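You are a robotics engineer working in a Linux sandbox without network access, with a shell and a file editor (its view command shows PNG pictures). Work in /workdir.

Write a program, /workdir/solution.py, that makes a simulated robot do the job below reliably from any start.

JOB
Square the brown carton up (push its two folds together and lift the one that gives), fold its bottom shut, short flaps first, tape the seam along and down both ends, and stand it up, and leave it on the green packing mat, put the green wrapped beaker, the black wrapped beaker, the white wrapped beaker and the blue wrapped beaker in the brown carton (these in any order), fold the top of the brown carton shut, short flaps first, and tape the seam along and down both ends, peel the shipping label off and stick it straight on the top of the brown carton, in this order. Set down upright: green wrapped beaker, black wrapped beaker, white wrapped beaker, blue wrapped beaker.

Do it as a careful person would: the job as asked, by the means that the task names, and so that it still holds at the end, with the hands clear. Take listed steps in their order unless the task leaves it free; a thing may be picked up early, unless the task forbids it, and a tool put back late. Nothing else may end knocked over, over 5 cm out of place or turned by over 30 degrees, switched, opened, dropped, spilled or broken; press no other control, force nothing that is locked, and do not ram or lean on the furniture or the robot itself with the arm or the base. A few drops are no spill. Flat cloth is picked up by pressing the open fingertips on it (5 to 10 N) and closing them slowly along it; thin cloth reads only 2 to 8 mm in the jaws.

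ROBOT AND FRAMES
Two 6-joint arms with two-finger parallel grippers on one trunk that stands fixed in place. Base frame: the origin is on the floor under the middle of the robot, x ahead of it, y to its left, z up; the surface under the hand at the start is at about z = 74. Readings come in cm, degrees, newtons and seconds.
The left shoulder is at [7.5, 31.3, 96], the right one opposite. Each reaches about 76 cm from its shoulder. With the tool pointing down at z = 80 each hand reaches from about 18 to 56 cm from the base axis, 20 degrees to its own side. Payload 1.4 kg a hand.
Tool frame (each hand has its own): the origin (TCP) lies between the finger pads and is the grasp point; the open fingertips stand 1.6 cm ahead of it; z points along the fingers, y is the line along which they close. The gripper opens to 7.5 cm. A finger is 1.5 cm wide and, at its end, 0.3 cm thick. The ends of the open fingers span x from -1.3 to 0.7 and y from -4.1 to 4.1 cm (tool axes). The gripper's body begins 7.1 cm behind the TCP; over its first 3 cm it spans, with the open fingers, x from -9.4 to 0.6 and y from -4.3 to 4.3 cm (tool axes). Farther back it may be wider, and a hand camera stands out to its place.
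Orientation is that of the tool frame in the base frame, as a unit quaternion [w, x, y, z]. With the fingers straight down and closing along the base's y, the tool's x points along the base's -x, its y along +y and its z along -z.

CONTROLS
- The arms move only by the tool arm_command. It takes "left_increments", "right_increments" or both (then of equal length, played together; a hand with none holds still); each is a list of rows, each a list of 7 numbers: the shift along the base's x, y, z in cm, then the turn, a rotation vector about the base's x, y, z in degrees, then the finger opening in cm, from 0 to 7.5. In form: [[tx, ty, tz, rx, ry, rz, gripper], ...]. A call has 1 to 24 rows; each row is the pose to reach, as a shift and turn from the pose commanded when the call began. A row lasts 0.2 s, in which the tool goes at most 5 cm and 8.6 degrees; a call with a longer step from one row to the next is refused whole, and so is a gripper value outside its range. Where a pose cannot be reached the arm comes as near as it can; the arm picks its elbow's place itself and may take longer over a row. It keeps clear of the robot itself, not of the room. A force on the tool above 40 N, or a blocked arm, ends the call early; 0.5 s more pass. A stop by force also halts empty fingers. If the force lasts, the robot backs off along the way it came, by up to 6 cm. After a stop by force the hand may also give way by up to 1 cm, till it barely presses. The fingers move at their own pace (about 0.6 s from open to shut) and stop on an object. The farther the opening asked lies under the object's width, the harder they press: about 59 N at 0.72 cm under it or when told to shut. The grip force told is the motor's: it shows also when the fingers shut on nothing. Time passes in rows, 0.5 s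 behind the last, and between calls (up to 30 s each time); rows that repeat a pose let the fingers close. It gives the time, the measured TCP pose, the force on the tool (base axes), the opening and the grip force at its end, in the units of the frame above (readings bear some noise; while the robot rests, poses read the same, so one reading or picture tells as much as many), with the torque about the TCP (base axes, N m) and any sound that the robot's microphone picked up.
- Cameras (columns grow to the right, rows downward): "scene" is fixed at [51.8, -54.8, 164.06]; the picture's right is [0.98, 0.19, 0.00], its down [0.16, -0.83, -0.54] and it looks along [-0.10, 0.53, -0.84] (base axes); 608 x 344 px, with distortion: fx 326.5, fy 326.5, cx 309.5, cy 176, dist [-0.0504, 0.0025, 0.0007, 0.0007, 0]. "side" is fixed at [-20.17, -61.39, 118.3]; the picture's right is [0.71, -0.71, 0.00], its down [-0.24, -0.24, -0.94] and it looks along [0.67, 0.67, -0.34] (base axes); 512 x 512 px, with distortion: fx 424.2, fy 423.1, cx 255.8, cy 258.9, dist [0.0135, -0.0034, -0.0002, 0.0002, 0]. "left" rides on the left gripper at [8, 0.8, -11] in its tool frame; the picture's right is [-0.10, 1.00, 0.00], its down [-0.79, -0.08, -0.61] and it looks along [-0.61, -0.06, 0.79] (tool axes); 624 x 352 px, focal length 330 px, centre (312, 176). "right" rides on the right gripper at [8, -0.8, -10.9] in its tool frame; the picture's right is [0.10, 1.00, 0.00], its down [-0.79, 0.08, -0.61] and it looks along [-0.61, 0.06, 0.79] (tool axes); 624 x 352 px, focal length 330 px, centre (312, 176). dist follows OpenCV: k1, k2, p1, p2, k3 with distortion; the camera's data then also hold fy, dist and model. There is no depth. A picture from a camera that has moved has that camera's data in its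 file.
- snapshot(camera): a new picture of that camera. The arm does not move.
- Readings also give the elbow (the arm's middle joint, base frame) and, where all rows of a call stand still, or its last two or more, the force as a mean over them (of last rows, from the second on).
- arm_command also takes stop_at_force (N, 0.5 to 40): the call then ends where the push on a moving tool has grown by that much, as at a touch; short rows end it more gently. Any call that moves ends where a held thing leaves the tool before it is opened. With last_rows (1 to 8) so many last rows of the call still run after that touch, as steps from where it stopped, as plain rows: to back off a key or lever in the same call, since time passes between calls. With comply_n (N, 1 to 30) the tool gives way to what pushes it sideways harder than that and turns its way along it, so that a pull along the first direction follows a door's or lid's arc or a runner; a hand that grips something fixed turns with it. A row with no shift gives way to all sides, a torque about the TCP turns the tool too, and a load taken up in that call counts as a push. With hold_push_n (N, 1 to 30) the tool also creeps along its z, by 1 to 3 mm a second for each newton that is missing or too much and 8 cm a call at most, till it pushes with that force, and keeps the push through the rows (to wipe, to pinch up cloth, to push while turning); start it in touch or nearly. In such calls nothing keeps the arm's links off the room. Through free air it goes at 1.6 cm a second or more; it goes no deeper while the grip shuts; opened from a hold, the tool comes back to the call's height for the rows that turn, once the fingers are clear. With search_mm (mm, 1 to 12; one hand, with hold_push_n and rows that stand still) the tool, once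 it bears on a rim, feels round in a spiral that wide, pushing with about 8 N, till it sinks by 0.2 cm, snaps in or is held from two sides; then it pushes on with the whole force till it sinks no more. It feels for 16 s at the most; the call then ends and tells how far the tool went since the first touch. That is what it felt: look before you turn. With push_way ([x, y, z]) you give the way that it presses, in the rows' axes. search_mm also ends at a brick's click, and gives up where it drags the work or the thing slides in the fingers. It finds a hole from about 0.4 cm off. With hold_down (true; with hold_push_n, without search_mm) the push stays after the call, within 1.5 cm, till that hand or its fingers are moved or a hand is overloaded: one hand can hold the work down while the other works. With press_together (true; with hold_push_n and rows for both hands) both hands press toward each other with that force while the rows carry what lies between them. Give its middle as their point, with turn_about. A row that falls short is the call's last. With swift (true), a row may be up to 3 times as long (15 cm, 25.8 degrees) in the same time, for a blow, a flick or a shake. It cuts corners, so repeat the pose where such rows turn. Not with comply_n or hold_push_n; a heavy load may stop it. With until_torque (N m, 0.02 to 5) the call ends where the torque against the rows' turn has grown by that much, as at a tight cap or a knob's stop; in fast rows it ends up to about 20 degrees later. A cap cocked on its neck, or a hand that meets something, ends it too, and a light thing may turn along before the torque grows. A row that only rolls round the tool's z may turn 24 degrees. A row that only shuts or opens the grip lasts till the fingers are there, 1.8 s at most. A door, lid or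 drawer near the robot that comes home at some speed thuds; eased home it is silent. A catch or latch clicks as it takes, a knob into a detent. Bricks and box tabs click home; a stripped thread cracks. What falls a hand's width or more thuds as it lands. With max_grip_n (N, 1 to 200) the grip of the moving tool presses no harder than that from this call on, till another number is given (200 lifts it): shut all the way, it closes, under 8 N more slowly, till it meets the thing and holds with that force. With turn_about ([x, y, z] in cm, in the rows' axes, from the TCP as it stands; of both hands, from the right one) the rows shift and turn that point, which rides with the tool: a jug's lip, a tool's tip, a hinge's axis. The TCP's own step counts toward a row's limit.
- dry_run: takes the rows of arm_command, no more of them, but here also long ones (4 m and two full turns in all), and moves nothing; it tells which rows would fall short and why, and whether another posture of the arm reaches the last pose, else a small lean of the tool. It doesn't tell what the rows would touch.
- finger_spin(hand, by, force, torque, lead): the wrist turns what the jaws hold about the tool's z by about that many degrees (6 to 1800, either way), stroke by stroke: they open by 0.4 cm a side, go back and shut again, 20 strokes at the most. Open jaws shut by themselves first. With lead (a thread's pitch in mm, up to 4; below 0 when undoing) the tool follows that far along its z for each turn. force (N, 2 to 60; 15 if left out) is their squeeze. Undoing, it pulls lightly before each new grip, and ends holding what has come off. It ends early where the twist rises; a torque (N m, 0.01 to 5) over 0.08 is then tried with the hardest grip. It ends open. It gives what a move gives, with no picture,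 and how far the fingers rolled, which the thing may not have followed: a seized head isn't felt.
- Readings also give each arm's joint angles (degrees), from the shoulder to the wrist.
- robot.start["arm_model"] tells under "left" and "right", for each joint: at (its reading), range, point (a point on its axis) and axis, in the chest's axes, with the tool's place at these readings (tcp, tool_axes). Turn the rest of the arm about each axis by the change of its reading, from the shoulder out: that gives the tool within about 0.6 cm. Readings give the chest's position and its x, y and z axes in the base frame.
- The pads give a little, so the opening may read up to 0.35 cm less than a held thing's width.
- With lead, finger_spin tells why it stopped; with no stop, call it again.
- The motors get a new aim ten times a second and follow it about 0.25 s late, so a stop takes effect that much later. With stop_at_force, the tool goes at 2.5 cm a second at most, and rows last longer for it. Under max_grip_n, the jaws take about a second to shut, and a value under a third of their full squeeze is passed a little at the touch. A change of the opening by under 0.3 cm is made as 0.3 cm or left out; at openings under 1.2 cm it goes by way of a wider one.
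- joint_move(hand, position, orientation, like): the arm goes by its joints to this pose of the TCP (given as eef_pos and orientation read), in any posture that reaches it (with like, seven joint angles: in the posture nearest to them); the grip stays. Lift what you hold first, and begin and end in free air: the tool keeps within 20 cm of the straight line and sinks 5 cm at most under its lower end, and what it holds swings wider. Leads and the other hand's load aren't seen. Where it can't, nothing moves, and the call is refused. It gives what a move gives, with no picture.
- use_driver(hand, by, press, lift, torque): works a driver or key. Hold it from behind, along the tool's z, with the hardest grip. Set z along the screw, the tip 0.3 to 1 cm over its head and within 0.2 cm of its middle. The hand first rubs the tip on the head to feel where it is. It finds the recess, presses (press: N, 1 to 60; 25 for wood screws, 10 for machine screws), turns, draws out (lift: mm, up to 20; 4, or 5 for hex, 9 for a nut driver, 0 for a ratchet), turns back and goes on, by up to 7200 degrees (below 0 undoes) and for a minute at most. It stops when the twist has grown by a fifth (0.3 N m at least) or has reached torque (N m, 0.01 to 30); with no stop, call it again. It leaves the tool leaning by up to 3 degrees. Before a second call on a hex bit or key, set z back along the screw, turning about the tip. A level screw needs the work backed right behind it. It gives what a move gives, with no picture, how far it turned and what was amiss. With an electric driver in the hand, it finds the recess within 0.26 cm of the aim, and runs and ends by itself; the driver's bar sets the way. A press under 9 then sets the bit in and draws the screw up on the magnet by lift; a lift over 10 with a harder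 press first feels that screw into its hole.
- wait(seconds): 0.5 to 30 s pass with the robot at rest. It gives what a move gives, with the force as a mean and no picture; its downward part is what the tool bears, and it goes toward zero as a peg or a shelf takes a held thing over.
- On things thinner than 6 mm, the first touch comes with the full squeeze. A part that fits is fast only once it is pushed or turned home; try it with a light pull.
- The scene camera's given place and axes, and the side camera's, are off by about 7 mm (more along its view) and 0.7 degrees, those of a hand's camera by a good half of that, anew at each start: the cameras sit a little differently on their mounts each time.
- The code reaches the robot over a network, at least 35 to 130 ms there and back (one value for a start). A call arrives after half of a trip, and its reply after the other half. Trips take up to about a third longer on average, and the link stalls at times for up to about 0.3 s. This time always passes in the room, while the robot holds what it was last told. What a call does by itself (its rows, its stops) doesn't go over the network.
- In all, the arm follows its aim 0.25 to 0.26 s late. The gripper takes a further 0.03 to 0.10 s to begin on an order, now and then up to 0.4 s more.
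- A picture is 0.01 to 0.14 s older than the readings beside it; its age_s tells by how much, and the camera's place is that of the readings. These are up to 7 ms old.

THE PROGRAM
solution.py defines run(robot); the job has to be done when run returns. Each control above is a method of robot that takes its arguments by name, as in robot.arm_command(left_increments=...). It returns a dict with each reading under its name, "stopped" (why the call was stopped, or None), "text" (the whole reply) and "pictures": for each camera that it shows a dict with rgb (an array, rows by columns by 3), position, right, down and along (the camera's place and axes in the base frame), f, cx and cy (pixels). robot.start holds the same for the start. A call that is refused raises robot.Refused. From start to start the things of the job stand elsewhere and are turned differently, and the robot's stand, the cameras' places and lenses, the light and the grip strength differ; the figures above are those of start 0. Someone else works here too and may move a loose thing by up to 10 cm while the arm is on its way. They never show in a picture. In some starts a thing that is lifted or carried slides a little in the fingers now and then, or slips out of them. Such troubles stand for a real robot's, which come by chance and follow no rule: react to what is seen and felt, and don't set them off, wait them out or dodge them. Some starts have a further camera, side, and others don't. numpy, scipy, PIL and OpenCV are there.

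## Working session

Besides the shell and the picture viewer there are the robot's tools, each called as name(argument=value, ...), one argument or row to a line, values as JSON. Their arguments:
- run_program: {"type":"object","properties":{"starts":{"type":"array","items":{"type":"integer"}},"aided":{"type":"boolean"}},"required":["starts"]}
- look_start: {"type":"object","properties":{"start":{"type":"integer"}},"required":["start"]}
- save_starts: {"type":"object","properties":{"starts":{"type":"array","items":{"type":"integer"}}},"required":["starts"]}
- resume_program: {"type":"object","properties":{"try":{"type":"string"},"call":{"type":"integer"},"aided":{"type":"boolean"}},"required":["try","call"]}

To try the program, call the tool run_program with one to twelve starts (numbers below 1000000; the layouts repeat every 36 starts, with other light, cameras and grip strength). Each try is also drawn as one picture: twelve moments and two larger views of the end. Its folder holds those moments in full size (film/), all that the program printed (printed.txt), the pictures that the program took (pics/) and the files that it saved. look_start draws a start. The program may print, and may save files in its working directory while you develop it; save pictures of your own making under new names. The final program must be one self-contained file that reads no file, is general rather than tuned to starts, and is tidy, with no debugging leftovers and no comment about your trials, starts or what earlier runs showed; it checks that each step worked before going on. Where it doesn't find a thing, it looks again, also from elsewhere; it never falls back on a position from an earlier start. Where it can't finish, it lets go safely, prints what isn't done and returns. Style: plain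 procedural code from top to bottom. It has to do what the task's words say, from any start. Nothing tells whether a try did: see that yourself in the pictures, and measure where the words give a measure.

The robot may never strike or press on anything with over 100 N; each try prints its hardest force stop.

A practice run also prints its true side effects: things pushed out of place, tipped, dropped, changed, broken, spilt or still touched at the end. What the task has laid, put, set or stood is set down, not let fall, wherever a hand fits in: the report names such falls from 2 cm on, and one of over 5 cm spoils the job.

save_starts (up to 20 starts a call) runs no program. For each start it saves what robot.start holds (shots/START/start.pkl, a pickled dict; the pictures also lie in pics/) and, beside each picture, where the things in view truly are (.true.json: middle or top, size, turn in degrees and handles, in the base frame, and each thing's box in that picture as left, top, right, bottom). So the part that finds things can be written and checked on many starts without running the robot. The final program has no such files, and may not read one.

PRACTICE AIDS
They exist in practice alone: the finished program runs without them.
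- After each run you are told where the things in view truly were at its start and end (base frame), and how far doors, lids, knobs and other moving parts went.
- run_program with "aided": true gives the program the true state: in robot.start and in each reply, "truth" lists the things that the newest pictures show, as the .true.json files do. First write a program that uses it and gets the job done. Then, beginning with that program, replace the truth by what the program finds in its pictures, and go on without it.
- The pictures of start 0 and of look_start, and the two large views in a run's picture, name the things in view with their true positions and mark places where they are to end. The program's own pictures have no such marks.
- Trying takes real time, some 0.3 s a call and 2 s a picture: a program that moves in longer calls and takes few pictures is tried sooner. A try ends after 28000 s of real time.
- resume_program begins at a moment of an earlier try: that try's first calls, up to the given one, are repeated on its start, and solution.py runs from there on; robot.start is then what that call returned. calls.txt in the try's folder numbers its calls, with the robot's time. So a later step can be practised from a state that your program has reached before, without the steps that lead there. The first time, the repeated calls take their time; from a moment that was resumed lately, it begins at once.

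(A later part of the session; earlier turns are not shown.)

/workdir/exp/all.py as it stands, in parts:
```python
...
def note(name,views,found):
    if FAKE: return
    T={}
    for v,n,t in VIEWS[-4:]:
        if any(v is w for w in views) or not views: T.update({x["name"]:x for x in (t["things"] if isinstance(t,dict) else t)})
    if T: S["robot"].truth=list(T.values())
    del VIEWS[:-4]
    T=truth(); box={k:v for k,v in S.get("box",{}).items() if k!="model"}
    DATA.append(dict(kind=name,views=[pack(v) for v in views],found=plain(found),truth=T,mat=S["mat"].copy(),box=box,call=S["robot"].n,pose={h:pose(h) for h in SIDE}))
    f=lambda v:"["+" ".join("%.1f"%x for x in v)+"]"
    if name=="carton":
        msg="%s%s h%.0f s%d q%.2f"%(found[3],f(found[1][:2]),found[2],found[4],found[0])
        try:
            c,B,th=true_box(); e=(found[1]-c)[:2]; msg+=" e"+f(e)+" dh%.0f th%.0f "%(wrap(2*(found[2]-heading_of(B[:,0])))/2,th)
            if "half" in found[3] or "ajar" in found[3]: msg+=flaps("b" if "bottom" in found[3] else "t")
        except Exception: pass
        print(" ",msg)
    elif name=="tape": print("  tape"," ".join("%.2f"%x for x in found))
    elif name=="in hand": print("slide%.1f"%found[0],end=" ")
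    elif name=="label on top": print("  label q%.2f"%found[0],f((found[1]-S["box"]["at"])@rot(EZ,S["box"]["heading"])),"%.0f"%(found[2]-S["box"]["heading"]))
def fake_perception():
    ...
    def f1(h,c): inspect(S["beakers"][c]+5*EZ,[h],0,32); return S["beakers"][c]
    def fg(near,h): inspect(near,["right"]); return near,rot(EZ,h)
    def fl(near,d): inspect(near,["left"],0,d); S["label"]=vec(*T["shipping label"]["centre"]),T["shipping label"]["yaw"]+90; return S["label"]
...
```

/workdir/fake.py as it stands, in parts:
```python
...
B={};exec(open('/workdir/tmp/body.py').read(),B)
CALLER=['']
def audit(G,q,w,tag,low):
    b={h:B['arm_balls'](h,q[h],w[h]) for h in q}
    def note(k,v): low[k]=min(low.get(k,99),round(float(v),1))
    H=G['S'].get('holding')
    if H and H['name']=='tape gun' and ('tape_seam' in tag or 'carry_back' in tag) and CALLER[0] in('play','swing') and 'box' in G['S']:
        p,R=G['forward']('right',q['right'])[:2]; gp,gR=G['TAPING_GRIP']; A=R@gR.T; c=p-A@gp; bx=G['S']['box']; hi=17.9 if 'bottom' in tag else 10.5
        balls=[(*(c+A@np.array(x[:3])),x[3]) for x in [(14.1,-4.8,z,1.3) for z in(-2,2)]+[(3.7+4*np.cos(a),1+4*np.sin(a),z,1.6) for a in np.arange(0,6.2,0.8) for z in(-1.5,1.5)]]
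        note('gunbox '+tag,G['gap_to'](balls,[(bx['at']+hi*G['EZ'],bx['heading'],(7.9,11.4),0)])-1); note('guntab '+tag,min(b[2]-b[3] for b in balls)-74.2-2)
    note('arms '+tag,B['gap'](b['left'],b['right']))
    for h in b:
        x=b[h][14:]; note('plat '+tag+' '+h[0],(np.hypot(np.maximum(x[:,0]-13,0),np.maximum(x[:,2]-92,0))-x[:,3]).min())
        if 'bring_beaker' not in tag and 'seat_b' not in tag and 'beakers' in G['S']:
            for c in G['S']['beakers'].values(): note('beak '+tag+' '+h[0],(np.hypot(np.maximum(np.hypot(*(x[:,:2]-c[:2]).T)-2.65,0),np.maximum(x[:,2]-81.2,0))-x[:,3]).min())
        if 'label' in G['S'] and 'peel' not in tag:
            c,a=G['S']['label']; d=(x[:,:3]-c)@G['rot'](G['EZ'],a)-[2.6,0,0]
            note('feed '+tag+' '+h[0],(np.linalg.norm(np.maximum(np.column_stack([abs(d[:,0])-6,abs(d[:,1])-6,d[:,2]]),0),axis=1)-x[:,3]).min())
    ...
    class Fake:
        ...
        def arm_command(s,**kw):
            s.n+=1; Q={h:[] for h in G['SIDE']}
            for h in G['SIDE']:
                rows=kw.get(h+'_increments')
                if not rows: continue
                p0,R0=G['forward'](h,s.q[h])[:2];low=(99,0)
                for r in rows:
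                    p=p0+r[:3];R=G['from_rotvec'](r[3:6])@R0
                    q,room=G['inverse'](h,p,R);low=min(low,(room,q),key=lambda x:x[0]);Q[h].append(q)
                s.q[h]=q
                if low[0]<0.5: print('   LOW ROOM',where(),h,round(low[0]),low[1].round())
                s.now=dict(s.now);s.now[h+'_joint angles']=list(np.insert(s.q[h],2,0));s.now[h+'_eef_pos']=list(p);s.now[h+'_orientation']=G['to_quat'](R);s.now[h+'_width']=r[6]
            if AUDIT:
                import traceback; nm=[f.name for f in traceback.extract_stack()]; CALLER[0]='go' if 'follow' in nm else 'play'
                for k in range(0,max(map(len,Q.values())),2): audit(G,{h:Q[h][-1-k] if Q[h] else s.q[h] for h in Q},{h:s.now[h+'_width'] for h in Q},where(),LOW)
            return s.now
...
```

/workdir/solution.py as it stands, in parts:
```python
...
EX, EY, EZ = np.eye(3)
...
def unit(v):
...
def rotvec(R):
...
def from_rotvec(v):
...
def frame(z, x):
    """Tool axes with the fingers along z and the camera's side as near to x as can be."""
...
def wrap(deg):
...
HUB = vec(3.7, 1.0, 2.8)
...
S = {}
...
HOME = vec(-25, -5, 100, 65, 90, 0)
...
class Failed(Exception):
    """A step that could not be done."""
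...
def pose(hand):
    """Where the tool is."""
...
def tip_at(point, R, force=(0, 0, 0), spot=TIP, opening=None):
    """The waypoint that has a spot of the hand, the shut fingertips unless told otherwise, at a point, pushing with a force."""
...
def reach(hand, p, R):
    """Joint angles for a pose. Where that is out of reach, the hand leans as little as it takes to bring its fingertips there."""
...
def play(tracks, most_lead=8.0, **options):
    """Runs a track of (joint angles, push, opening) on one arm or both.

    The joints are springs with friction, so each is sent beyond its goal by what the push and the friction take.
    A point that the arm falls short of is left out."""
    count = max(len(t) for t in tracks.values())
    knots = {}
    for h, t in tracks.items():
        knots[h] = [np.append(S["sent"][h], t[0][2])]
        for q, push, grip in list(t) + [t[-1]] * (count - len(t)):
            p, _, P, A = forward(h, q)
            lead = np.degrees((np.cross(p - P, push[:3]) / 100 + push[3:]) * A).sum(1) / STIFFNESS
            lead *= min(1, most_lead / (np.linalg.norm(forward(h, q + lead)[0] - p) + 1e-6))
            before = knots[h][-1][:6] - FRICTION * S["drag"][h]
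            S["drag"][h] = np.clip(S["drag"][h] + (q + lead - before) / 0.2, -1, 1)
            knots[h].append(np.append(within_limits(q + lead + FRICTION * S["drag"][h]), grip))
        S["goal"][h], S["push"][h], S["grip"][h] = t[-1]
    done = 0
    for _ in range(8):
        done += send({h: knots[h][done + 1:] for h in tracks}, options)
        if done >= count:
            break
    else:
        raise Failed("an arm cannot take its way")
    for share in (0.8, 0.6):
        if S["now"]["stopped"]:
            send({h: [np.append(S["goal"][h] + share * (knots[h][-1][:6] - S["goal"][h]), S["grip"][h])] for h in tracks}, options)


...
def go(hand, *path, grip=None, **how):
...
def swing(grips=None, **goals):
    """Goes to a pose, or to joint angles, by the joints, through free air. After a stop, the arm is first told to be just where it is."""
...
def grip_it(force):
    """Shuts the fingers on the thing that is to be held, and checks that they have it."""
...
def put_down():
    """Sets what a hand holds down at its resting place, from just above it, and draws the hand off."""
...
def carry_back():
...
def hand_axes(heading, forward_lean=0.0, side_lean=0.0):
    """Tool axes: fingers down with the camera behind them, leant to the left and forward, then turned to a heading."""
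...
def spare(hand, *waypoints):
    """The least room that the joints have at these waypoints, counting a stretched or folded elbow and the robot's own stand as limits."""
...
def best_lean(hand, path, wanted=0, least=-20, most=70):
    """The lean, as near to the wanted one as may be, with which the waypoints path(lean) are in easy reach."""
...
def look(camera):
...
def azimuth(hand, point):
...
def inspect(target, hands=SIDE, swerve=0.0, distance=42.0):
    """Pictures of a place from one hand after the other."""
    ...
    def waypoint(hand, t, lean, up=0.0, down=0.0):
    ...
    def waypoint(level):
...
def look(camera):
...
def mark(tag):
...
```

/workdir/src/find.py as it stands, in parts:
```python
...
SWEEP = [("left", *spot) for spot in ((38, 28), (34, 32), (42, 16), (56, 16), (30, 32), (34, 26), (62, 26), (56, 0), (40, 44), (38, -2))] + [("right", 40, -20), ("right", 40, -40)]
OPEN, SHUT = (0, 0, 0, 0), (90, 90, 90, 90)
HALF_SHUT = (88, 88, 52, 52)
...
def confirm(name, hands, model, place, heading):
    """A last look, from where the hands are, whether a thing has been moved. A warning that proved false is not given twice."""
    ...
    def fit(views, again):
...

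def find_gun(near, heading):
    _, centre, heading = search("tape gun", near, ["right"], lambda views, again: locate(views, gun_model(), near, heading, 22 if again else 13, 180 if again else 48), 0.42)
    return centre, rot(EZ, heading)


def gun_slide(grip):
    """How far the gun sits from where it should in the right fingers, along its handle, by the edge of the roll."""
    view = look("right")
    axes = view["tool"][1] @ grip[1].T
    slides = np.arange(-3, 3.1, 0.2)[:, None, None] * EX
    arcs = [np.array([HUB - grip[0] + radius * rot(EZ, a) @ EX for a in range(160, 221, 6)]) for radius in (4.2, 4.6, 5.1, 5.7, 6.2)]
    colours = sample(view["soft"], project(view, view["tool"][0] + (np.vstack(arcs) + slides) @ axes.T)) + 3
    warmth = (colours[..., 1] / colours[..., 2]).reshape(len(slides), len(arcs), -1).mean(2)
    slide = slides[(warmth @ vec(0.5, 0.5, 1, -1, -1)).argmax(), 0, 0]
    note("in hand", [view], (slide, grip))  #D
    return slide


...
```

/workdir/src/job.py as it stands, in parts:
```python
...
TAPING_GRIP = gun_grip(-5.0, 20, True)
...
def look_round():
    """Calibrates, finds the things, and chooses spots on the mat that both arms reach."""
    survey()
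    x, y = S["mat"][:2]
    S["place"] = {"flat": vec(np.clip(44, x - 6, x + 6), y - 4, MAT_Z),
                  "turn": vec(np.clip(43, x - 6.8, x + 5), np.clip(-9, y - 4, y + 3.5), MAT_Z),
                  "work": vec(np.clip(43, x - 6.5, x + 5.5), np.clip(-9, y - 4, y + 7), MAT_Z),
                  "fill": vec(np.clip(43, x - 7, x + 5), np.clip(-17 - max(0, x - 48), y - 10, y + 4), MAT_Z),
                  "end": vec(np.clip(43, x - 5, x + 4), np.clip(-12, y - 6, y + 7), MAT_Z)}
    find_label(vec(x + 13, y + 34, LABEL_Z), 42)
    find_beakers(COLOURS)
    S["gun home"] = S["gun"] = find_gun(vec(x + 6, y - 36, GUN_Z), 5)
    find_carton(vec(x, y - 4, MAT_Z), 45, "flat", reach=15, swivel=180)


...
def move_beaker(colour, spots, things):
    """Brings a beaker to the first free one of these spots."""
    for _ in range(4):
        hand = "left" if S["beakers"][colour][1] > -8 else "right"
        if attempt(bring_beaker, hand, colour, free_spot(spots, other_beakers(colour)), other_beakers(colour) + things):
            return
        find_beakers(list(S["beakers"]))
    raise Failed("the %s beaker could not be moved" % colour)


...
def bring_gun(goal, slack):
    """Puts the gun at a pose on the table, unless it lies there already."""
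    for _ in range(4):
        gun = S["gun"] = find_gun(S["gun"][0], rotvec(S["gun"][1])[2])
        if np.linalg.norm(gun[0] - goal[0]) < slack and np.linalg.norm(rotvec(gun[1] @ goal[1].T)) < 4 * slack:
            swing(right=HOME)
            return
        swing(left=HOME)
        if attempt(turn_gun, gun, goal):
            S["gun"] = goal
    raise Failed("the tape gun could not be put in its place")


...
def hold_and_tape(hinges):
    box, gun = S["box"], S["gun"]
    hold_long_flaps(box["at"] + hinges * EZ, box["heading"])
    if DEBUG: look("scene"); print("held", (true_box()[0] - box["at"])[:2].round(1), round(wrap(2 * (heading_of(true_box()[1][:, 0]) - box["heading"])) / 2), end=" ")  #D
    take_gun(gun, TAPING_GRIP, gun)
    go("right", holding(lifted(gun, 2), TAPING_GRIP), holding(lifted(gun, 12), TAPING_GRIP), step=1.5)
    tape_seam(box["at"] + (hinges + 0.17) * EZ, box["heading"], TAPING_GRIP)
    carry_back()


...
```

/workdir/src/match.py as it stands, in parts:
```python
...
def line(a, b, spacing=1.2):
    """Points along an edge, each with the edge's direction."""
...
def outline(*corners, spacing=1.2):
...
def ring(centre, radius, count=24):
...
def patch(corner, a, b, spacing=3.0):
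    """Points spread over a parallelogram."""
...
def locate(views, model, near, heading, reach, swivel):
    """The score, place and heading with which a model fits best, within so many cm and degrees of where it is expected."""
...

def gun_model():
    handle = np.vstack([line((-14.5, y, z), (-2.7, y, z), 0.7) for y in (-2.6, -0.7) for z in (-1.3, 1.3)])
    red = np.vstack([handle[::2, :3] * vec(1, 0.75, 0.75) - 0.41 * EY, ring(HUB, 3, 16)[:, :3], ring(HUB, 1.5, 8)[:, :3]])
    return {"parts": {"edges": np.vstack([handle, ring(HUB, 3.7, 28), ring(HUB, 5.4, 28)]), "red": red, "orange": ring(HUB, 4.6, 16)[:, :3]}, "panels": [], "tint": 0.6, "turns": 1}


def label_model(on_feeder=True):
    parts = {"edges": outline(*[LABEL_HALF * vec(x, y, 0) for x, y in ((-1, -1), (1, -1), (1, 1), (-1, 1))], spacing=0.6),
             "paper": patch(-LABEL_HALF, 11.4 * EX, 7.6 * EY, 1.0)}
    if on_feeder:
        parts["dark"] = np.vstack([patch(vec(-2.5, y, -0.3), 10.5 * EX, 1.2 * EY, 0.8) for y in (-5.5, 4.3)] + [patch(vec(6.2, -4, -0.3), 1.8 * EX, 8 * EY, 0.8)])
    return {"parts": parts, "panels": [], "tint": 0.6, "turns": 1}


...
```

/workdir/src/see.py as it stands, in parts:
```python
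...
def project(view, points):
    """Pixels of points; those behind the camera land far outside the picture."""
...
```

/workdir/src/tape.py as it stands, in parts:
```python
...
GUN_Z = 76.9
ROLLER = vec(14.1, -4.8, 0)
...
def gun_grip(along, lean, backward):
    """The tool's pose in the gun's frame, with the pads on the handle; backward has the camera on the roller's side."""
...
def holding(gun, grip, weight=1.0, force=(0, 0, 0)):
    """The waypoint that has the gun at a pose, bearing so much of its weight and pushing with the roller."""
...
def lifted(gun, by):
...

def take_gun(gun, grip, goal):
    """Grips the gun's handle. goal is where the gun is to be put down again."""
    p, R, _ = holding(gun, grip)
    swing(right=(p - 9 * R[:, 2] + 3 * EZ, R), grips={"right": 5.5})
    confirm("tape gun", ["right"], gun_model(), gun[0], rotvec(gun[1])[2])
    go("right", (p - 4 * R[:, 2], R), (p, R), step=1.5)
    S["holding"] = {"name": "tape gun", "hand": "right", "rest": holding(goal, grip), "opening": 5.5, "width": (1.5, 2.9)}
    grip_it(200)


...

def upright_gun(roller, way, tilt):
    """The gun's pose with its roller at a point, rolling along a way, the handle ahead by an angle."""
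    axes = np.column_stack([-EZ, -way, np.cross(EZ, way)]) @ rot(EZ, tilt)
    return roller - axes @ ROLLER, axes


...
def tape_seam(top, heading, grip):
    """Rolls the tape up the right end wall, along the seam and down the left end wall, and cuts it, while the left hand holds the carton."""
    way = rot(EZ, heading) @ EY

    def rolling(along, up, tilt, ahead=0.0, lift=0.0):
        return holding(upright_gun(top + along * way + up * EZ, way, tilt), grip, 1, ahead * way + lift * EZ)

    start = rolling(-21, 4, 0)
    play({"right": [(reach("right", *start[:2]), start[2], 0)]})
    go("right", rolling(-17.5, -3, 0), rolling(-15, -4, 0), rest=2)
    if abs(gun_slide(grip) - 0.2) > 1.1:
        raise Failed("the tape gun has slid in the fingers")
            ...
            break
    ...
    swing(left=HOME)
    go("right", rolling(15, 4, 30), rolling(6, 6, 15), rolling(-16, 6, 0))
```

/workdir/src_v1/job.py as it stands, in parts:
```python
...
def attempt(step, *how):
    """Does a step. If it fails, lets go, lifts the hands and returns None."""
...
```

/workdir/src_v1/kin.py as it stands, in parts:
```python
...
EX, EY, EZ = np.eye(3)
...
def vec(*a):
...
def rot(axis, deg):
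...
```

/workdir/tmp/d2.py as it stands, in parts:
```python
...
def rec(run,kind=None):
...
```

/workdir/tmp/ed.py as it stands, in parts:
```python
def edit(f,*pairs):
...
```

View /workdir/tmp/m.png

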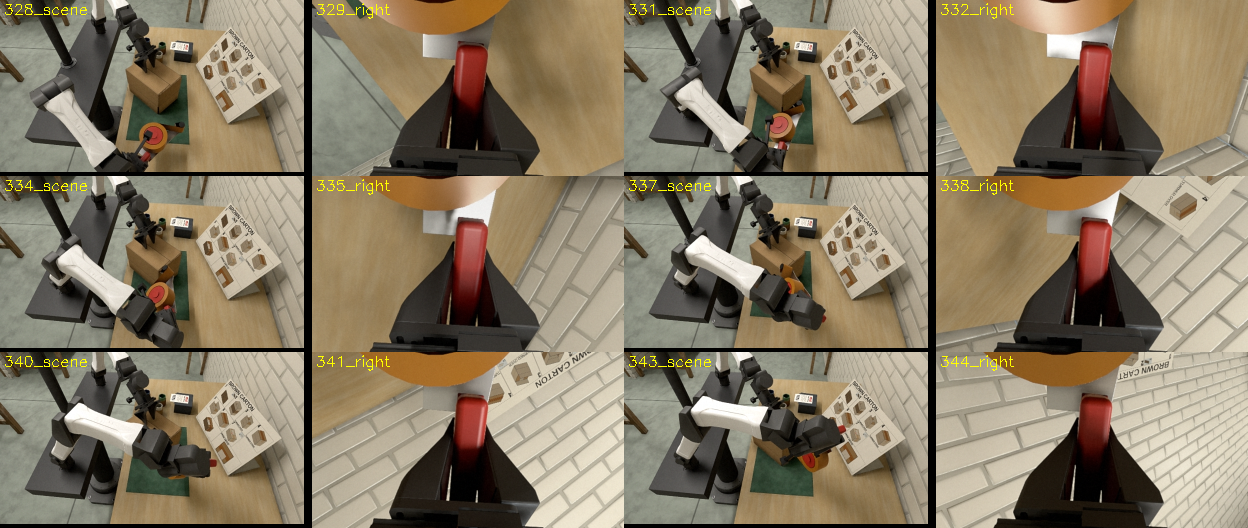

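```bash
cd /workdir && cat tmp/d2.py | cut -c1-200; sed -n 1,75p src/match.py | cut -c1-200; sed -n '/^def inspect/,$p' src/see.py; grep -n "HUB =" src/*.py
```

```text
exec(open('/workdir/tmp/t1.py').read().split('if __name__')[0])
def rec(run,kind=None):
    for d in sorted(glob.glob(f"/workdir/runs/{run}*")):
        try: D=pickle.load(open(d+"/data.pkl","rb"))
        except Exception: continue
        for k,x in enumerate(D):
            if kind and not re.search(kind,x["kind"]): continue
            x=dict(x); x["views"]=[unpack(v) for v in x["views"]]; x["tag"]=d.split("/")[-1].replace("_start","s")+"#%d"%k; S["mat"]=x["mat"]
            m=x["truth"].get("green packing mat"); x["off"]=np.append(x["mat"][:2]-np.array(m["top"][:2]),0) if m else np.zeros(3)
            yield x
def near(v,p,half=90,size=240,im=None):
    m=project(v,p); im=cv2.resize(v["rgb"],None,fx=1.5,fy=1.5,interpolation=cv2.INTER_CUBIC) if im is None else im
    return cv2.resize(cv2.getRectSubPix(im,(int(3*half),int(3*half)),(float(np.clip(1.5*m[0],0,900)),float(np.clip(1.5*m[1],0,500)))),(size,size),interpolation=cv2.INTER_AREA)
def txt(im,s): cv2.putText(im,s,(3,14),0,0.45,(255,255,0),1,cv2.LINE_AA); return im


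# ---------------------------------------------------------------- fitting models of the things to pictures

def edge_maps(view):
    """For eight directions, how plainly an edge runs that way at each pixel."""
    log = np.log(view["soft"] + 25)
    dx, dy = cv2.Sobel(log, -1, 1, 0, scale=0.125), cv2.Sobel(log, -1, 0, 1, scale=0.125)
    xx, xy, yy = (cv2.GaussianBlur((a * b).sum(2), (0, 0), 0.7) for a, b in ((dx, dx), (dx, dy), (dy, dy)))
    level = cv2.dilate(np.sqrt(xx + yy), np.ones((5, 5), np.uint8)) + 0.02
    maps = []
    for a in np.arange(8) * np.pi / 8:
        along = np.abs(xx * np.cos(a) ** 2 + xy * np.sin(2 * a) + yy * np.sin(a) ** 2)
        maps.append(np.maximum(np.sqrt(np.abs(xx + yy - along)) - 1.4 * np.sqrt(along), 0) / level)
    return np.array(maps, np.float32)


def colour_map(view, colour):
    """From -1 to 1, how much each pixel speaks for a thing of this colour."""
    r, g, b = np.moveaxis(view["soft"] + 6, -1, 0)
    brown = (r > 1.08 * g) & (g > 1.15 * b) & (r < 1.9 * g)
    if colour == "card":
        pixels = np.mgrid[:r.shape[1]:4, :r.shape[0]:4].T
        ground = (on_plane(view, pixels + 1.5, MAT_Z) - vec(*S["mat"][:2], 0)).reshape(*pixels.shape[:2], 3)
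        on_mat = cv2.resize((np.abs(ground[..., :2]) < MAT_HALF[:2]).all(2).astype(np.float32), r.shape[::-1])
        return on_mat * brown - mat_green(view)
    light, grey = g / np.percentile(g, 80), (r < 1.4 * b) & (g < 1.35 * b) & (b < 1.15 * r)
    masks = {"red": r > 2 * g, "orange": (r > 1.25 * g) & (g > 2.1 * b), "brown": brown, "paper": grey & (light > 0.7), "dark": (r < 1.15 * b) & (light < 0.55),
             "green": (r < 0.85 * g) & (b < 0.95 * g), "blue": b > 1.2 * g, "black": (light < 0.33) & (b < 1.15 * g) & (g < 1.1 * r),
             "white": (r < 1.6 * b) & (g < 1.4 * b) & (b < 1.1 * r) & (r > 0.95 * g) & (light > 0.36)}
    return 2 * masks[colour].astype(np.float32) - 1


def evidence(view, kind, slack):
    """The edge maps or a colour map, blank where the gripper is and on a border. Edges are widened by so many pixels, and count less among clutter."""
    if (kind, slack) not in view:
        seen = 1 - gripper_mask(view)
        if kind == "edges":
            if "edges" not in view:
                view["edges"] = edge_maps(view) * seen
            wide = [cv2.GaussianBlur(cv2.dilate(m, np.ones((2 * slack + 1,) * 2, np.uint8)), (0, 0), 0.5 + slack / 2) for m in view["edges"]]
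            maps = np.array([m - 0.8 * cv2.blur(m, (8 * slack + 21,) * 2) for m in wide])
        else:
            maps = colour_map(view, kind)[None]
        view[kind, slack] = np.pad(np.rint(100 * maps * seen).astype(np.int8), ((0, 0), (1, 1), (1, 1)))
    return view[kind, slack]


def look_up(maps, layers, pixels):
    cols, rows = (np.clip(pixels[..., k] + 1.5, 0, maps.shape[2 - k] - 1).astype(int) for k in (0, 1))
    return maps[layers, rows, cols] / 100


def line(a, b, spacing=1.2):
    """Points along an edge, each with the edge's direction."""
    count = max(2, round(np.linalg.norm(np.subtract(b, a)) / spacing))
    return np.array([np.append(p, unit(np.subtract(b, a))) for p in np.linspace(a, b, 2 * count + 1)[1::2]])


def outline(*corners, spacing=1.2):
    return np.vstack([line(a, b, spacing) for a, b in zip(corners, corners[1:] + corners[:1])])


def ring(centre, radius, count=24):
    return np.array([np.append(centre + radius * rot(EZ, a) @ EX, rot(EZ, a) @ EY) for a in np.arange(count) * 360 / count])


def patch(corner, a, b, spacing=3.0):
    """Points spread over a parallelogram."""
    s, t = (np.linspace(0, 1, 2 * max(1, round(np.linalg.norm(side) / spacing)) + 1)[1::2] for side in (a, b))
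    return (corner + s[:, None, None] * np.asarray(a) + t[None, :, None] * np.asarray(b)).reshape(-1, 3)


def in_sight(points, eye, panels):
    """Which points no panel, given as a corner and two sides, hides from an eye."""
def inspect(target, hands=SIDE, swerve=0.0, distance=42.0):
    """Pictures of a place from one hand after the other."""
    views = []
    for hand in hands:
        swing(**{**{h: HOME for h in hands}, hand: vantage(hand, target, swerve, distance)}, grips={hand: 0})
        views.append(look(hand))
    return views
src/const.py:9:HUB = vec(3.7, 1.0, 2.8)
```

```bash
cd /workdir && cat > tmp/g1.py <<'EOF'
exec(open('/workdir/tmp/d2.py').read())
R=[x for x in rec('089_start6','^tape gun')]
ims=[]
def ortho(v,c,h,z,s=12):
    u,w=np.meshgrid(np.arange(-18*s,18*s)/s,np.arange(10*s,-10*s,-1)/s)
    P=vec(c[0],c[1],z)+np.stack([u,w,0*u],-1)@rot(EZ,h).T
    px=project(v,P).astype(np.float32); im=cv2.remap(v['rgb'],px[...,0],px[...,1],cv2.INTER_CUBIC)
    for a in range(-15,16,5): cv2.line(im,((18+a)*s,0),((18+a)*s,6),(255,255,0)); cv2.line(im,((18+a)*s,20*s-6),((18+a)*s,20*s),(255,255,0))
    for a in (-5,0,5): cv2.line(im,(0,(10-a)*s),(6,(10-a)*s),(255,255,0))
    return im
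m=gun_model(); F=vec(1,-1,1,1,-1,1)
mm={"parts":{"edges":m["parts"]["edges"][:-56]*F,"red":m["parts"]["red"][:-24]*F[:3],"orange":m["parts"]["orange"]*F[:3]},"panels":[],"tint":0.6,"turns":1}
x=R[-3]; f=locate(x['views'][1:],mm,vec(55,-48,GUN_Z),0,25,180); print(f)
for x in R[-3:]:
    for v in x['views']: ims.append(ortho(v,f[1],f[2],79.7))
x=R[0]; print(x['found'])
for v in x['views']: ims.append(ortho(v,x['found'][1],x['found'][2],79.7))
ims.append(ortho(x['views'][0],x['found'][1],x['found'][2],74.2))
cv2.imwrite('/workdir/tmp/m.png',np.vstack([np.hstack(ims[k:k+3]) for k in(0,3,6)])[...,::-1])
EOF
python3 tmp/g1.py
```

```text
[np.float64(0.12758823367193775), array([ 64.28, -51.9 ,  76.9 ]), np.float64(71.08)]
[np.float64(0.7699427487001541), array([ 54.95, -47.22,  76.9 ]), np.float64(-7.441556643837183)]
```

View /workdir/tmp/m.png

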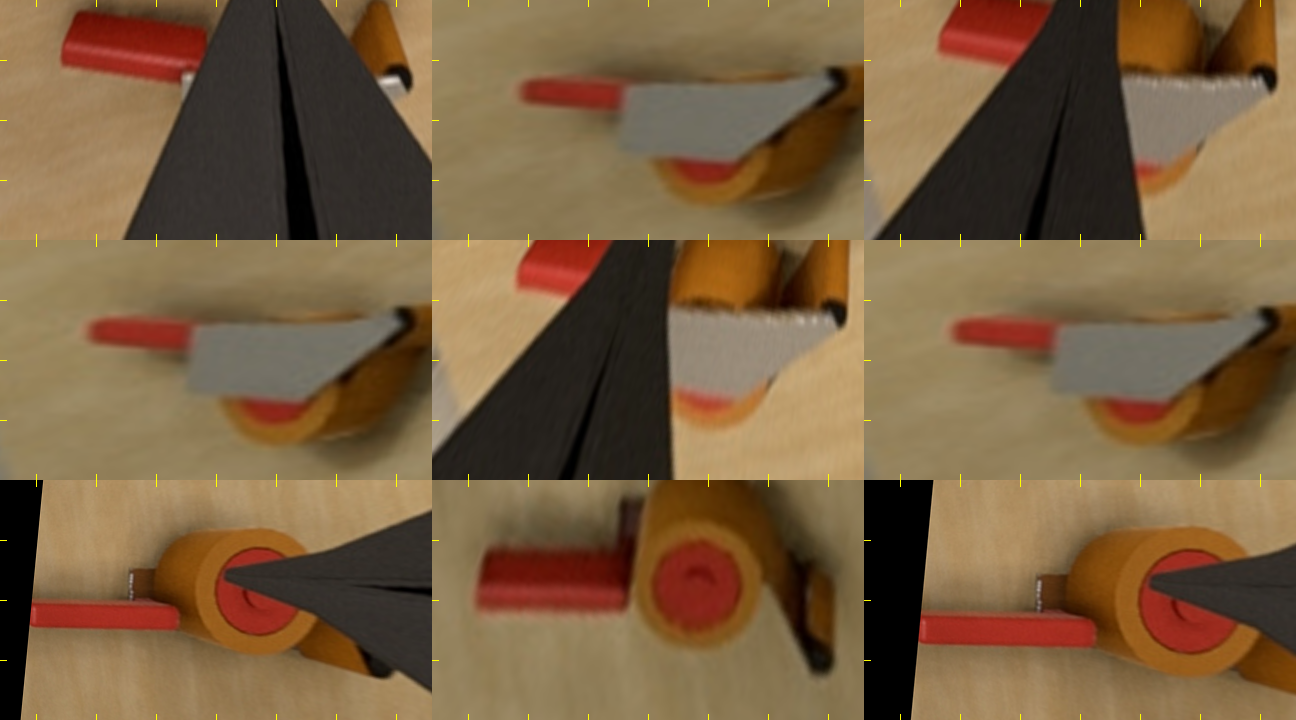

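```bash
cd /workdir && cat src/kin.py | sed -n 1,91p | grep -v "^$" | cut -c1-170; cat src/const.py; sed -n '/^def vantage/,/^def inspect/p' src/see.py
```

```text
import re
import numpy as np
import cv2
from scipy.spatial.transform import Rotation as Rot
from scipy.optimize import least_squares
np.set_printoptions(precision=2, suppress=True, linewidth=170)
EX, EY, EZ = np.eye(3)
SIDE = {"left": 1.0, "right": -1.0}
LIMITS = np.array([[-148, 173], [-88, 118], [2, 175], [-88, 88], [2, 178], [-118, 118]], float)
def vec(*a):
    return np.array(a, float)
def unit(v):
    return np.asarray(v, float) / np.linalg.norm(v)
def rot(axis, deg):
    return from_rotvec(unit(axis) * deg)
def rotvec(R):
    return np.degrees(Rot.from_matrix(R).as_rotvec())
def from_rotvec(v):
    return cv2.Rodrigues(np.radians(np.asarray(v, float)))[0]
def from_quat(q):
    return Rot.from_quat([q[1], q[2], q[3], q[0]]).as_matrix()
def to_quat(R):
    q = Rot.from_matrix(R).as_quat()
    return [float(q[3]), float(q[0]), float(q[1]), float(q[2])]
def frame(z, x):
    """Tool axes with the fingers along z and the camera's side as near to x as can be."""
    z = unit(z)
    x = unit(np.asarray(x, float) - z * np.dot(x, z))
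    return np.column_stack([x, np.cross(z, x), z])
def wrap(deg):
    return (deg + 180.0) % 360.0 - 180.0
def forward(hand, q):
    """TCP, tool axes, and the points and axes of the six joints, at joint angles q."""
    s = SIDE[hand]
    pts = np.array([[6, 30 * s, 91.9], [8, 30 * s, 96], [8, 30 * s, 122.4], [2, 30 * s, 146.9], [2, 30 * s, 154.3], [2, 30 * s, 154.3]])
    axes = np.array([[0, 0, -s], [0, 1, 0], [0, 1, 0], [0, 1, 0], [-s, 0, 0], [0, 1, 0]], float)
    R, t = np.eye(3), np.zeros(3)
    P, A = [], []
    for p, a, angle in zip(pts, axes, q):
        P.append(R @ p + t)
        A.append(R @ a)
        turn = from_rotvec(a * angle)
        t = t + R @ (p - turn @ p)
        R = R @ turn
    tool = np.array([[1, 0, 0], [0, 0, -s], [0, s, 0]], float)
    return R @ vec(6.4, 13.37 * s, 154.3) + t, R @ tool, np.array(P), np.array(A)
def inverse(hand, p, R):
    """Joint angles that reach a pose, and the degrees left to the nearest joint limit (below 0: out of reach)."""
    s = SIDE[hand]
    w = p - 4.4 * R[:, 0] - 16.63 * R[:, 2] - vec(6, 30 * s, 96)
    az = np.arctan2(w[1], w[0])
    out, normal = vec(np.cos(az), np.sin(az), 0), vec(-np.sin(az), np.cos(az), 0)
    z = R[:, 2]
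    q5 = np.degrees(np.arccos(np.clip(-s * np.dot(z, normal), -1, 1)))
    pitch = np.arctan2(np.dot(z, out), z[2])
    a, b = np.dot(w, out) - 2 - 7.4 * np.sin(pitch), w[2] - 7.4 * np.cos(pitch)
    upper, fore, kink = 26.4, np.hypot(6, 24.5), np.arctan2(6, 24.5)
    c = (a * a + b * b - upper ** 2 - fore ** 2) / (2 * upper * fore)
    bend = np.arccos(np.clip(c, -1, 1))
    q2 = np.arctan2(a, b) - np.arctan2(fore * np.sin(bend), upper + fore * np.cos(bend))
    q3 = bend + kink
    q4 = wrap(np.degrees(pitch - q2 - q3))
    x0 = out * np.cos(pitch) - EZ * np.sin(pitch)
    q6 = -s * np.degrees(np.arctan2(np.dot(np.cross(x0, R[:, 0]), z), np.dot(x0, R[:, 0])))
    q = vec(-s * np.degrees(az), np.degrees(q2), np.degrees(q3), q4, q5, q6)
    room = min(np.min(q - LIMITS[:, 0]), np.min(LIMITS[:, 1] - q), np.degrees(bend) - 12 - 100 * max(0.0, c - 1))
    return q, room


# ---------------------------------------------------------------- sizes of the things (cm)

TABLE_Z = 74.0
MAT_Z = 74.2
MAT_HALF = vec(15.0, 21.5, 0)
FLAT_HALF = (12.6, 18.8)
HUB = vec(3.7, 1.0, 2.8)
FINGER = [(0.7, 0, 1.6), (0.7, 0.35, 1.6), (-1.3, 0, 1.6), (-1.3, 0.35, 1.6), (1.2, 0, -6.5), (1.2, 2.8, -6.5), (-8.5, 0, -6.5), (-8.5, 1.0, -6.5)]
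def vantage(hand, target, swerve=0.0, distance=42.0):
    """A pose from which a hand camera looks down at a target, clear of the robot and above all that stands on the table."""
    def option(slope, turn):
        way = rot(EZ, azimuth(hand, target) + swerve + turn) @ rot(EY, slope) @ EX
        eye = target - max(distance, (106 - target[2]) / -way[2]) * way
        tool = view_pose(eye, target, way * vec(-1, -1, 0))
        return min(spare(hand, tool), 12) - abs(slope - 56) / 8 - abs(turn) / 12 - max(16 - eye[0], 0), tool
    return max((option(slope, turn) for slope in range(32, 89, 4) for turn in range(-90, 91, 15)), key=lambda o: o[0])[1]


def inspect(target, hands=SIDE, swerve=0.0, distance=42.0):
```

```bash
cd /workdir && cat > tmp/e1.py <<'EOF'
exec(open('tmp/ed.py').read())
edit('src/match.py',(('def gun_model():','def label_model'),'''def gun_model(side=1):
    """The gun with its roll up, or for side -1 with its plate up."""
    handle = np.vstack([line((-14.5, y, z), (-2.7, y, z), 0.7) for y in (-2.6 * side, -0.7 * side) for z in (-1.3, 1.3)])
    red = handle[::2, :3] * vec(1, 0.75, 0.75) - 0.41 * side * EY
    if side > 0:
        parts = {"edges": np.vstack([handle, ring(HUB, 3.7, 28), ring(HUB, 5.4, 28)]), "orange": ring(HUB, 4.6, 16)[:, :3],
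                 "red": np.vstack([red, ring(HUB, 3, 16)[:, :3], ring(HUB, 1.5, 8)[:, :3]])}
    else:
        plate = outline(*[(x, y, 2.8) for x, y in ((-3.9, 3.4), (13.5, 4.6), (6.2, -2.9), (-3.9, -2))], spacing=0.8)
        parts = {"edges": np.vstack([handle, plate, ring(HUB * vec(1, -1, 1), 5.4, 28)[16:27]]), "red": red,
                 "orange": ring(HUB * vec(1, -1, 1), 4.6, 28)[17:26, :3], "steel": patch(vec(-3, -1.2, 2.8), 9 * EX, 4 * EY, 1.5)}
    return {"parts": parts, "panels": [], "tint": 0.6, "turns": 1}


'''),('"paper": grey & (light > 0.7),','"steel": grey, "paper": grey & (light > 0.7),'))
edit('src/find.py',(('def find_gun(near','def gun_slide'),'''def find_gun():
    """Finds the gun's pose. If it is not near where it was, it is looked for all over the table and on either side."""
    spots, heading = [S["gun"][0], S["gun"][0], *[vec(x, y, GUN_Z) for x, y in GUN_SWEEP]], heading_of_gun(S["gun"])
    for tries in range(10):
        spot = spots.pop(0)
        views = inspect(spot, ["right"], (0, 25, -25)[tries % 3]) + [look("scene")]
        fits = [(*locate(views, gun_model(), spot, heading, 13, 48), 1)]
        if fits[0][0] < 0.5:
            fits += [(*locate(views, gun_model(side), spot, 0, 26, 180), side) for side in (1, -1)]
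        score, centre, heading, side = max(fits, key=lambda fit: fit[0])
        note("tape gun", views, (score, centre, heading, side))  #D
        if score > 0.42 and np.linalg.norm(centre - spot) < 13:
            S["gun"] = centre, rot(EZ, heading) * vec(1, side, side)
            return S["gun"]
        spots = [centre] * int(score > 0.28 and np.linalg.norm(centre - spot) > 4) + spots + [spot]
    raise Failed("the tape gun is not to be seen lying on the table")


'''),('OPEN, SHUT =','GUN_SWEEP = ((62, -36), (45, -60), (34, -30), (65, -60), (50, -10), (40, 15))\nOPEN, SHUT ='))
edit('src/tape.py',(('def take_gun','def upright_gun'),'''def heading_of_gun(gun):
    return np.degrees(np.arctan2(gun[1][1, 0], gun[1][0, 0]))


def between(first, last, share, spot=0 * EZ):
    """The gun's pose part of the way from one pose to another, a spot of it going straight."""
    axes = from_rotvec(share * rotvec(last[1] @ first[1].T)) @ first[1]
    return (1 - share) * (first[0] + first[1] @ spot) + share * (last[0] + last[1] @ spot) - axes @ spot, axes


def take_gun(gun, waypoint, rest, force=200):
    """Grips the gun's handle at a waypoint. rest is the waypoint at which it is to be put down again."""
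    p, R = waypoint[:2]
    swing(right=(p - 9 * R[:, 2] + 3 * EZ, R), grips={"right": 5.5})
    confirm("tape gun", ["right"], gun_model(round(gun[1][2, 2])), gun[0], heading_of_gun(gun))
    go("right", (p - 4 * R[:, 2], R), (p, R), step=1.5)
    S["holding"] = {"name": "tape gun", "hand": "right", "rest": rest, "opening": 5.5, "width": (1.5, 2.9)}
    grip_it(force)


def turn_gun(gun, goal):
    """Carries the gun low over the table to a pose, or as far toward it as the wrist goes."""
    def option(share, grip, lean):
        way = [between(gun, goal, t) for t in np.linspace(0, share, 5)]
        return min(spare("right", *[holding(g, grip) for g in way]), 8) + 6 * share - abs(lean - 12) / 12, grip, way

    worth, grip, way = max((option(share, gun_grip(-5.5, lean, backward), lean) for share in (1, 0.5) for backward in (False, True)
                            for lean in range(-16 if backward else 12, 49, 4)), key=lambda o: o[0])
    if worth < 2:
        return pull_gun(gun, goal)
    take_gun(gun, holding(gun, grip), holding(way[-1], grip))
    go("right", *[holding(lifted(g, 1.2), grip) for g in way], step=1.5, turn=5)
    put_down()
    S["gun"] = way[-1]


def pull_gun(gun, goal):
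    """Presses on the top of a gun whose handle is out of reach, and drags it toward a pose."""
    top = gun[0] + gun[1] @ vec(3.7, 0.5, 0) + 3 * EZ
    way = unit(goal[0] - gun[0])

    def pressing(ahead, up, force, lean):
        p = top + ahead * way + up * EZ
        return tip_at(p, hand_axes(azimuth("right", p), lean), force * (0.7 * way * (ahead > 0) - EZ))

    lean = best_lean("right", lambda a: [pressing(ahead, 0, 0, a) for ahead in (0, 15)], 24, 16, 60)
    swing(right=pressing(0, 12, 0, lean), grips={"right": 0})
    go("right", *[pressing(*how, lean) for how in ((0, 2, 0), (0, 0, 0), (0, 0, 12), (1, 0, 12), (15, 0, 12), (15, 0, 0), (15, 12, 0))], step=2)
    S["gun"] = gun[0] + 10 * way, gun[1]


def flip_gun(gun, goal):
    """Takes a gun that lies plate up by the end of its handle, loosely enough to let it hang, and lays it down on its other side."""
    grip = vec(-11, -1.65, 0)

    def raised(lying, angle, R, up=0.0):
        foot, ahead = lying[0] + lying[1] @ vec(15, -1.65, 0) - 2.7 * EZ, lying[1][:, 0]
        return foot + rot(np.cross(EZ, ahead), angle) @ (lying[0] + lying[1] @ grip - foot) + up * EZ, R, (2 + (up > 0) * 2.2) * EZ

    def option(heading, facing):
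        laid = goal[0], rot(EZ, heading)
        first, last = frame(-EZ, facing * gun[1][:, 0]), frame(-EZ, -facing * laid[1][:, 0])
        path = [raised(gun, a, first) for a in (0, 20, 40, 60, 80)] + [raised(gun, 85, first, 2), raised(laid, 95, last, 2)] + [raised(laid, a, last) for a in (90, 70, 50, 30, 15, 0)]
        halfway = between(path[5], path[6], 0.5)
        return min(spare("right", halfway, *path), 10) - abs(wrap(heading - heading_of_gun(goal))) / 40, laid, path

    worth, laid, path = max((option(heading, facing) for heading in range(-180, 180, 15) for facing in (-1, 1)), key=lambda o: o[0])
    if worth < -3:
        return pull_gun(gun, goal)
    take_gun(gun, path[0], path[-1], 16)
    mark("held")  #D
    go("right", *path[1:6], step=2.5)
    mark("hangs")  #D
    go("right", *path[6:8], step=2.5)
    mark("stands")  #D
    go("right", *path[8:-1], step=2.5)
    mark("leans")  #D
    put_down()
    S["gun"] = laid


'''),('''    start = rolling(-21, 4, 0)
    play({"right": [(reach("right", *start[:2]), start[2], 0)]})
    go("right", rolling(-17.5, -3, 0), rolling(-15, -4, 0), rest=2)''','''    rest, start = lifted(S["gun"], 3), upright_gun(top - 19 * way - 3.5 * EZ, way, 0)
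    rising = [holding(between(rest, start, t, ROLLER), grip) for t in np.linspace(0, 1, 7)]
    go("right", *rising, rolling(-15, -4, 0), rest=2)'''),
('''rolling(6, 6, 15), rolling(-16, 6, 0))''','''rolling(6, 6, 15), rolling(-15, 5, 0), *rising[::-1])
    put_down()'''))
edit('src/job.py',('S["gun home"] = S["gun"] = find_gun(vec(x + 6, y - 36, GUN_Z), 5)','S["gun"] = vec(x + 6, y - 36, GUN_Z), rot(EZ, 5)\n    S["gun home"] = find_gun()'),
(('    for _ in range(4):\n        gun = S["gun"] = find_gun','    raise Failed("the tape gun could not be put'),'''    for _ in range(8):
        gun = find_gun()
        if np.linalg.norm(gun[0] - goal[0]) < slack and np.linalg.norm(rotvec(gun[1] @ goal[1].T)) < 4 * slack:
            swing(right=HOME)
            return
        swing(left=HOME)
        attempt(turn_gun if gun[1][2, 2] > 0 else flip_gun, gun, goal)
'''),
('''    take_gun(gun, TAPING_GRIP, gun)
    go("right", holding(lifted(gun, 2), TAPING_GRIP), holding(lifted(gun, 12), TAPING_GRIP), step=1.5)
''','''    take_gun(gun, holding(gun, TAPING_GRIP), holding(gun, TAPING_GRIP))
'''),('''TAPING_GRIP)
    carry_back()''','TAPING_GRIP)'))
edit('exp/all.py',('''def fg(near,h): inspect(near,["right"]); return near,rot(EZ,h)''','''def fg(): inspect(S["gun"][0],["right"]); return S["gun"]'''),
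('''    elif name=="tape":''','''    elif name=="tape gun" and (found[0]<0.55 or found[3]<0): print("  gun q%.2f"%found[0],f(found[1][:2]),"h%.0f"%found[2],found[3])
    elif name=="tape":'''))
s=open('fake.py').read().replace(" and CALLER[0] in('play','swing')"," and G['S'].get('awaywall',1)").replace("note('gunbox '+tag,","note('gunbox %d '%LINE[0]+tag,").replace("CALLER=['']","CALLER=[''];LINE=[0]").replace("CALLER[0]='go' if","LINE[0]=([f.lineno for f in traceback.extract_stack() if f.name=='tape_seam']+[0])[0]; CALLER[0]='go' if")
open('fake.py','w').write(s)
EOF
python3 tmp/e1.py && python3 mk.py exp/all.py && AUDIT=1.2 python3 fake.py 15 11 7 | sed 's/seal.hold_and_tape.//g' | cut -c1-1500; grep -n 'go("right", \*rising\|rising\[::' solution.py | cut -c1-60
```

```text
15 [ 37.5 -15. ] 387 calls; leant: {'look_round/fb/inspect l': 10, 'look_round/fc/inspect r': 12, 'tape_bottom/seal/place_carton/shift_carton r': 14, 'tape_bottom/seal/fold_long_flaps l': 12, 'stand_up/place_carton/shift_carton r': 14, 'fill/seat_beaker r': 12, 'tape_top/seal/place_carton/shift_carton r': 11, 'tape_top/seal/fold_long_flaps l': 9, 'tidy_up/place_carton/shift_carton r': 10}
    {'feed square_up/push_folds l': 0.5, 'guntab tape_bottom/tape_seam': -1.3, 'gunbox 1568 tape_bottom/tape_seam': -2.3, 'gunbox 1578 tape_bottom/tape_seam': -2.3, 'gunbox 1580 tape_bottom/tape_seam': -2.3, 'gunbox 1582 tape_bottom/tape_seam': -2.3, 'gunbox 1583 tape_bottom/tape_seam': -2.3, 'gunbox 1585 tape_bottom/tape_seam': -2.3, 'gunbox 1587 tape_bottom/tape_seam': 0.2, 'gunbox 1589 tape_bottom/tape_seam': -0.8, 'gunbox 1591 tape_bottom/tape_seam': -0.8, 'gunbox 1593 tape_bottom/tape_seam': -2.3, 'gunbox 1597 tape_bottom/tape_seam': -2.3, 'gunbox 1601 tape_bottom/tape_seam': -2.3, 'guntab tape_bottom/tape_seam/put_down':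 -3.5, 'guntab tape_top/tape_seam': -1.3, 'gunbox 1568 tape_top/tape_seam': -2.3, 'gunbox 1578 tape_top/tape_seam': -2.3, 'gunbox 1580 tape_top/tape_seam': -2.3, 'gunbox 1582 tape_top/tape_seam': -2.3, 'gunbox 1583 tape_top/tape_seam': -2.3, 'gunbox 1585 tape_top/tape_seam': -2.3, 'gunbox 1587 tape_top/tape_seam': 0.2, 'gunbox 1589 tape_top/tape_seam': -0.8, 'gunbox 1591 tape_top/tape_seam': -0.8, 'gunbox 1593 tape_top/tape_seam': -2.3, 'gunbox 1597 tape_top/tape_seam': -2.3, 'gunbox 1601 tape_top/tape_seam': -2.3, 'guntab tape_top/tape_seam/put_down': -3.5}
11 [ 52.5 -25. ] 373 calls; leant: {'look_round/fb/inspect l': 10, 'tape_bottom/seal/place_carton/shift_carton r': 12, 'tape_bottom/seal/fold_long_flaps l': 9, 'tape_bottom/hold_long_flaps l': 12, 'tape_bottom/tape_seam r': 43, 'tape_bottom/tape_seam l': 7, 'stand_up/place_carton/shift_carton r': 12, 'fill/seat_beaker r': 11, 'fill/move_beaker/bring_beaker l': 10, 'tape_top/seal/place_carton/shift_carton r': 9, 'tape_top/seal/fold_long_flaps l': 7, 'tape_top/tape_seam r': 40, 'tidy_up/place_carton/shift_carton r': 8}
    {'gunbox 1563 tape_bottom/tape_seam': 0.1, 'guntab tape_bottom/tape_seam': -2.5, 'gunbox 1568 tape_bottom/tape_seam': -2.3, 'gunbox 1578 tape_bottom/tape_seam': -2.3, 'gunbox 1580 tape_bottom/tape_seam': -2.2, 'gunbox 1582 tape_bottom/tape_seam': -2.2, 'gunbox 1583 tape_bottom/tape_seam': -2.2, 'gunbox 1585 tape_bottom/tape_seam': -2.3, 'gunbox 1587 tape_bottom/tape_seam': 0.2, 'gunbox 1589 tape_bottom/tape_seam': -0.6, 'gunbox 1591 tape_bottom/tape_seam': -0.8, 'gunbox 1593 tape_bottom/tape_seam': -2.3, 'gunbox 1597 tape_bottom/tape_seam': -2.3, 'gunbox 1601 tape_bottom/tape_seam': -1.5, 'gunbox 1602 tape_bottom/tape_seam': 1.0, 'gunbox 1603 tape_bottom/tape_seam': 1.0, 'gunbox 1604 tape_bottom/tape_seam':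 -0.1, 'guntab tape_bottom/tape_seam/put_down': -3.5, 'feed fill/move_beaker/bring_beaker l': 0.9, 'guntab tape_top/tape_seam': -6.1, 'gunbox 1568 tape_top/tape_seam': -2.3, 'gunbox 1578 tape_top/tape_seam': -2.3, 'gunbox 1580 tape_top/tape_seam': -2.2, 'gunbox 1582 tape_top/tape_seam': -2.2, 'gunbox 1583 tape_top/tape_seam': -2.2, 'gunbox 1585 tape_top/tape_seam': -2.3, 'gunbox 1587 tape_top/tape_seam': 0.3, 'gunbox 1589 tape_top/tape_seam': -0.7, 'gunbox 1591 tape_top/tape_seam': -0.9, 'gunbox 1593 tape_top/tape_seam': -2.3, 'gunbox 1597 tape_top/tape_seam': -2.3, 'gunbox 1601 tape_top/tape_seam': -1.5, 'guntab tape_top/tape_seam/put_down': -3.5}
7 [47.5 -5. ] 368 calls; leant: {'look_round/fb/inspect l': 10, 'tape_bottom/seal/place_carton/shift_carton r': 14, 'tape_bottom/seal/fold_long_flaps l': 12, 'stand_up/place_carton/shift_carton r': 14, 'fill/seat_beaker r': 14, 'tape_top/seal/place_carton/shift_carton r': 11, 'tape_top/seal/fold_long_flaps l': 9, 'tidy_up/place_carton/shift_carton r': 10}
    {'guntab tape_bottom/tape_seam': -1.3, 'gunbox 1568 tape_bottom/tape_seam': -2.3, 'gunbox 1578 tape_bottom/tape_seam': -2.3, 'gunbox 1580 tape_bottom/tape_seam': -2.3, 'gunbox 1582 tape_bottom/tape_seam': -2.3, 'gunbox 1583 tape_bottom/tape_seam': -2.3, 'gunbox 1585 tape_bottom/tape_seam': -2.3, 'gunbox 1587 tape_bottom/tape_seam': 0.2, 'gunbox 1589 tape_bottom/tape_seam': -0.8, 'gunbox 1591 tape_bottom/tape_seam': -0.8, 'gunbox 1593 tape_bottom/tape_seam': -2.3, 'gunbox 1597 tape_bottom/tape_seam': -2.3, 'gunbox 1601 tape_bottom/tape_seam': -2.3, 'guntab tape_bottom/tape_seam/put_down': -3.5, 'guntab tape_top/tape_seam': -1.3, 'gunbox 1568 tape_top/tape_seam': -2.3, 'gunbox 1578 tape_top/tape_seam': -2.3, 'gunbox 1580 tape_top/tape_seam': -2.3, 'gunbox 1582 tape_top/tape_seam':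 -2.3, 'gunbox 1583 tape_top/tape_seam': -2.3, 'gunbox 1585 tape_top/tape_seam': -2.3, 'gunbox 1587 tape_top/tape_seam': 0.2, 'gunbox 1589 tape_top/tape_seam': -0.8, 'gunbox 1591 tape_top/tape_seam': -0.8, 'gunbox 1593 tape_top/tape_seam': -2.3, 'gunbox 1597 tape_top/tape_seam': -2.3, 'gunbox 1601 tape_top/tape_seam': -2.3, 'guntab tape_top/tape_seam/put_down': -3.5}
1563:    go("right", *rising, rolling(-15, -4, 0), rest=2)
1604:    go("right", rolling(15, 4, 30), rolling(6, 6, 15), 
```

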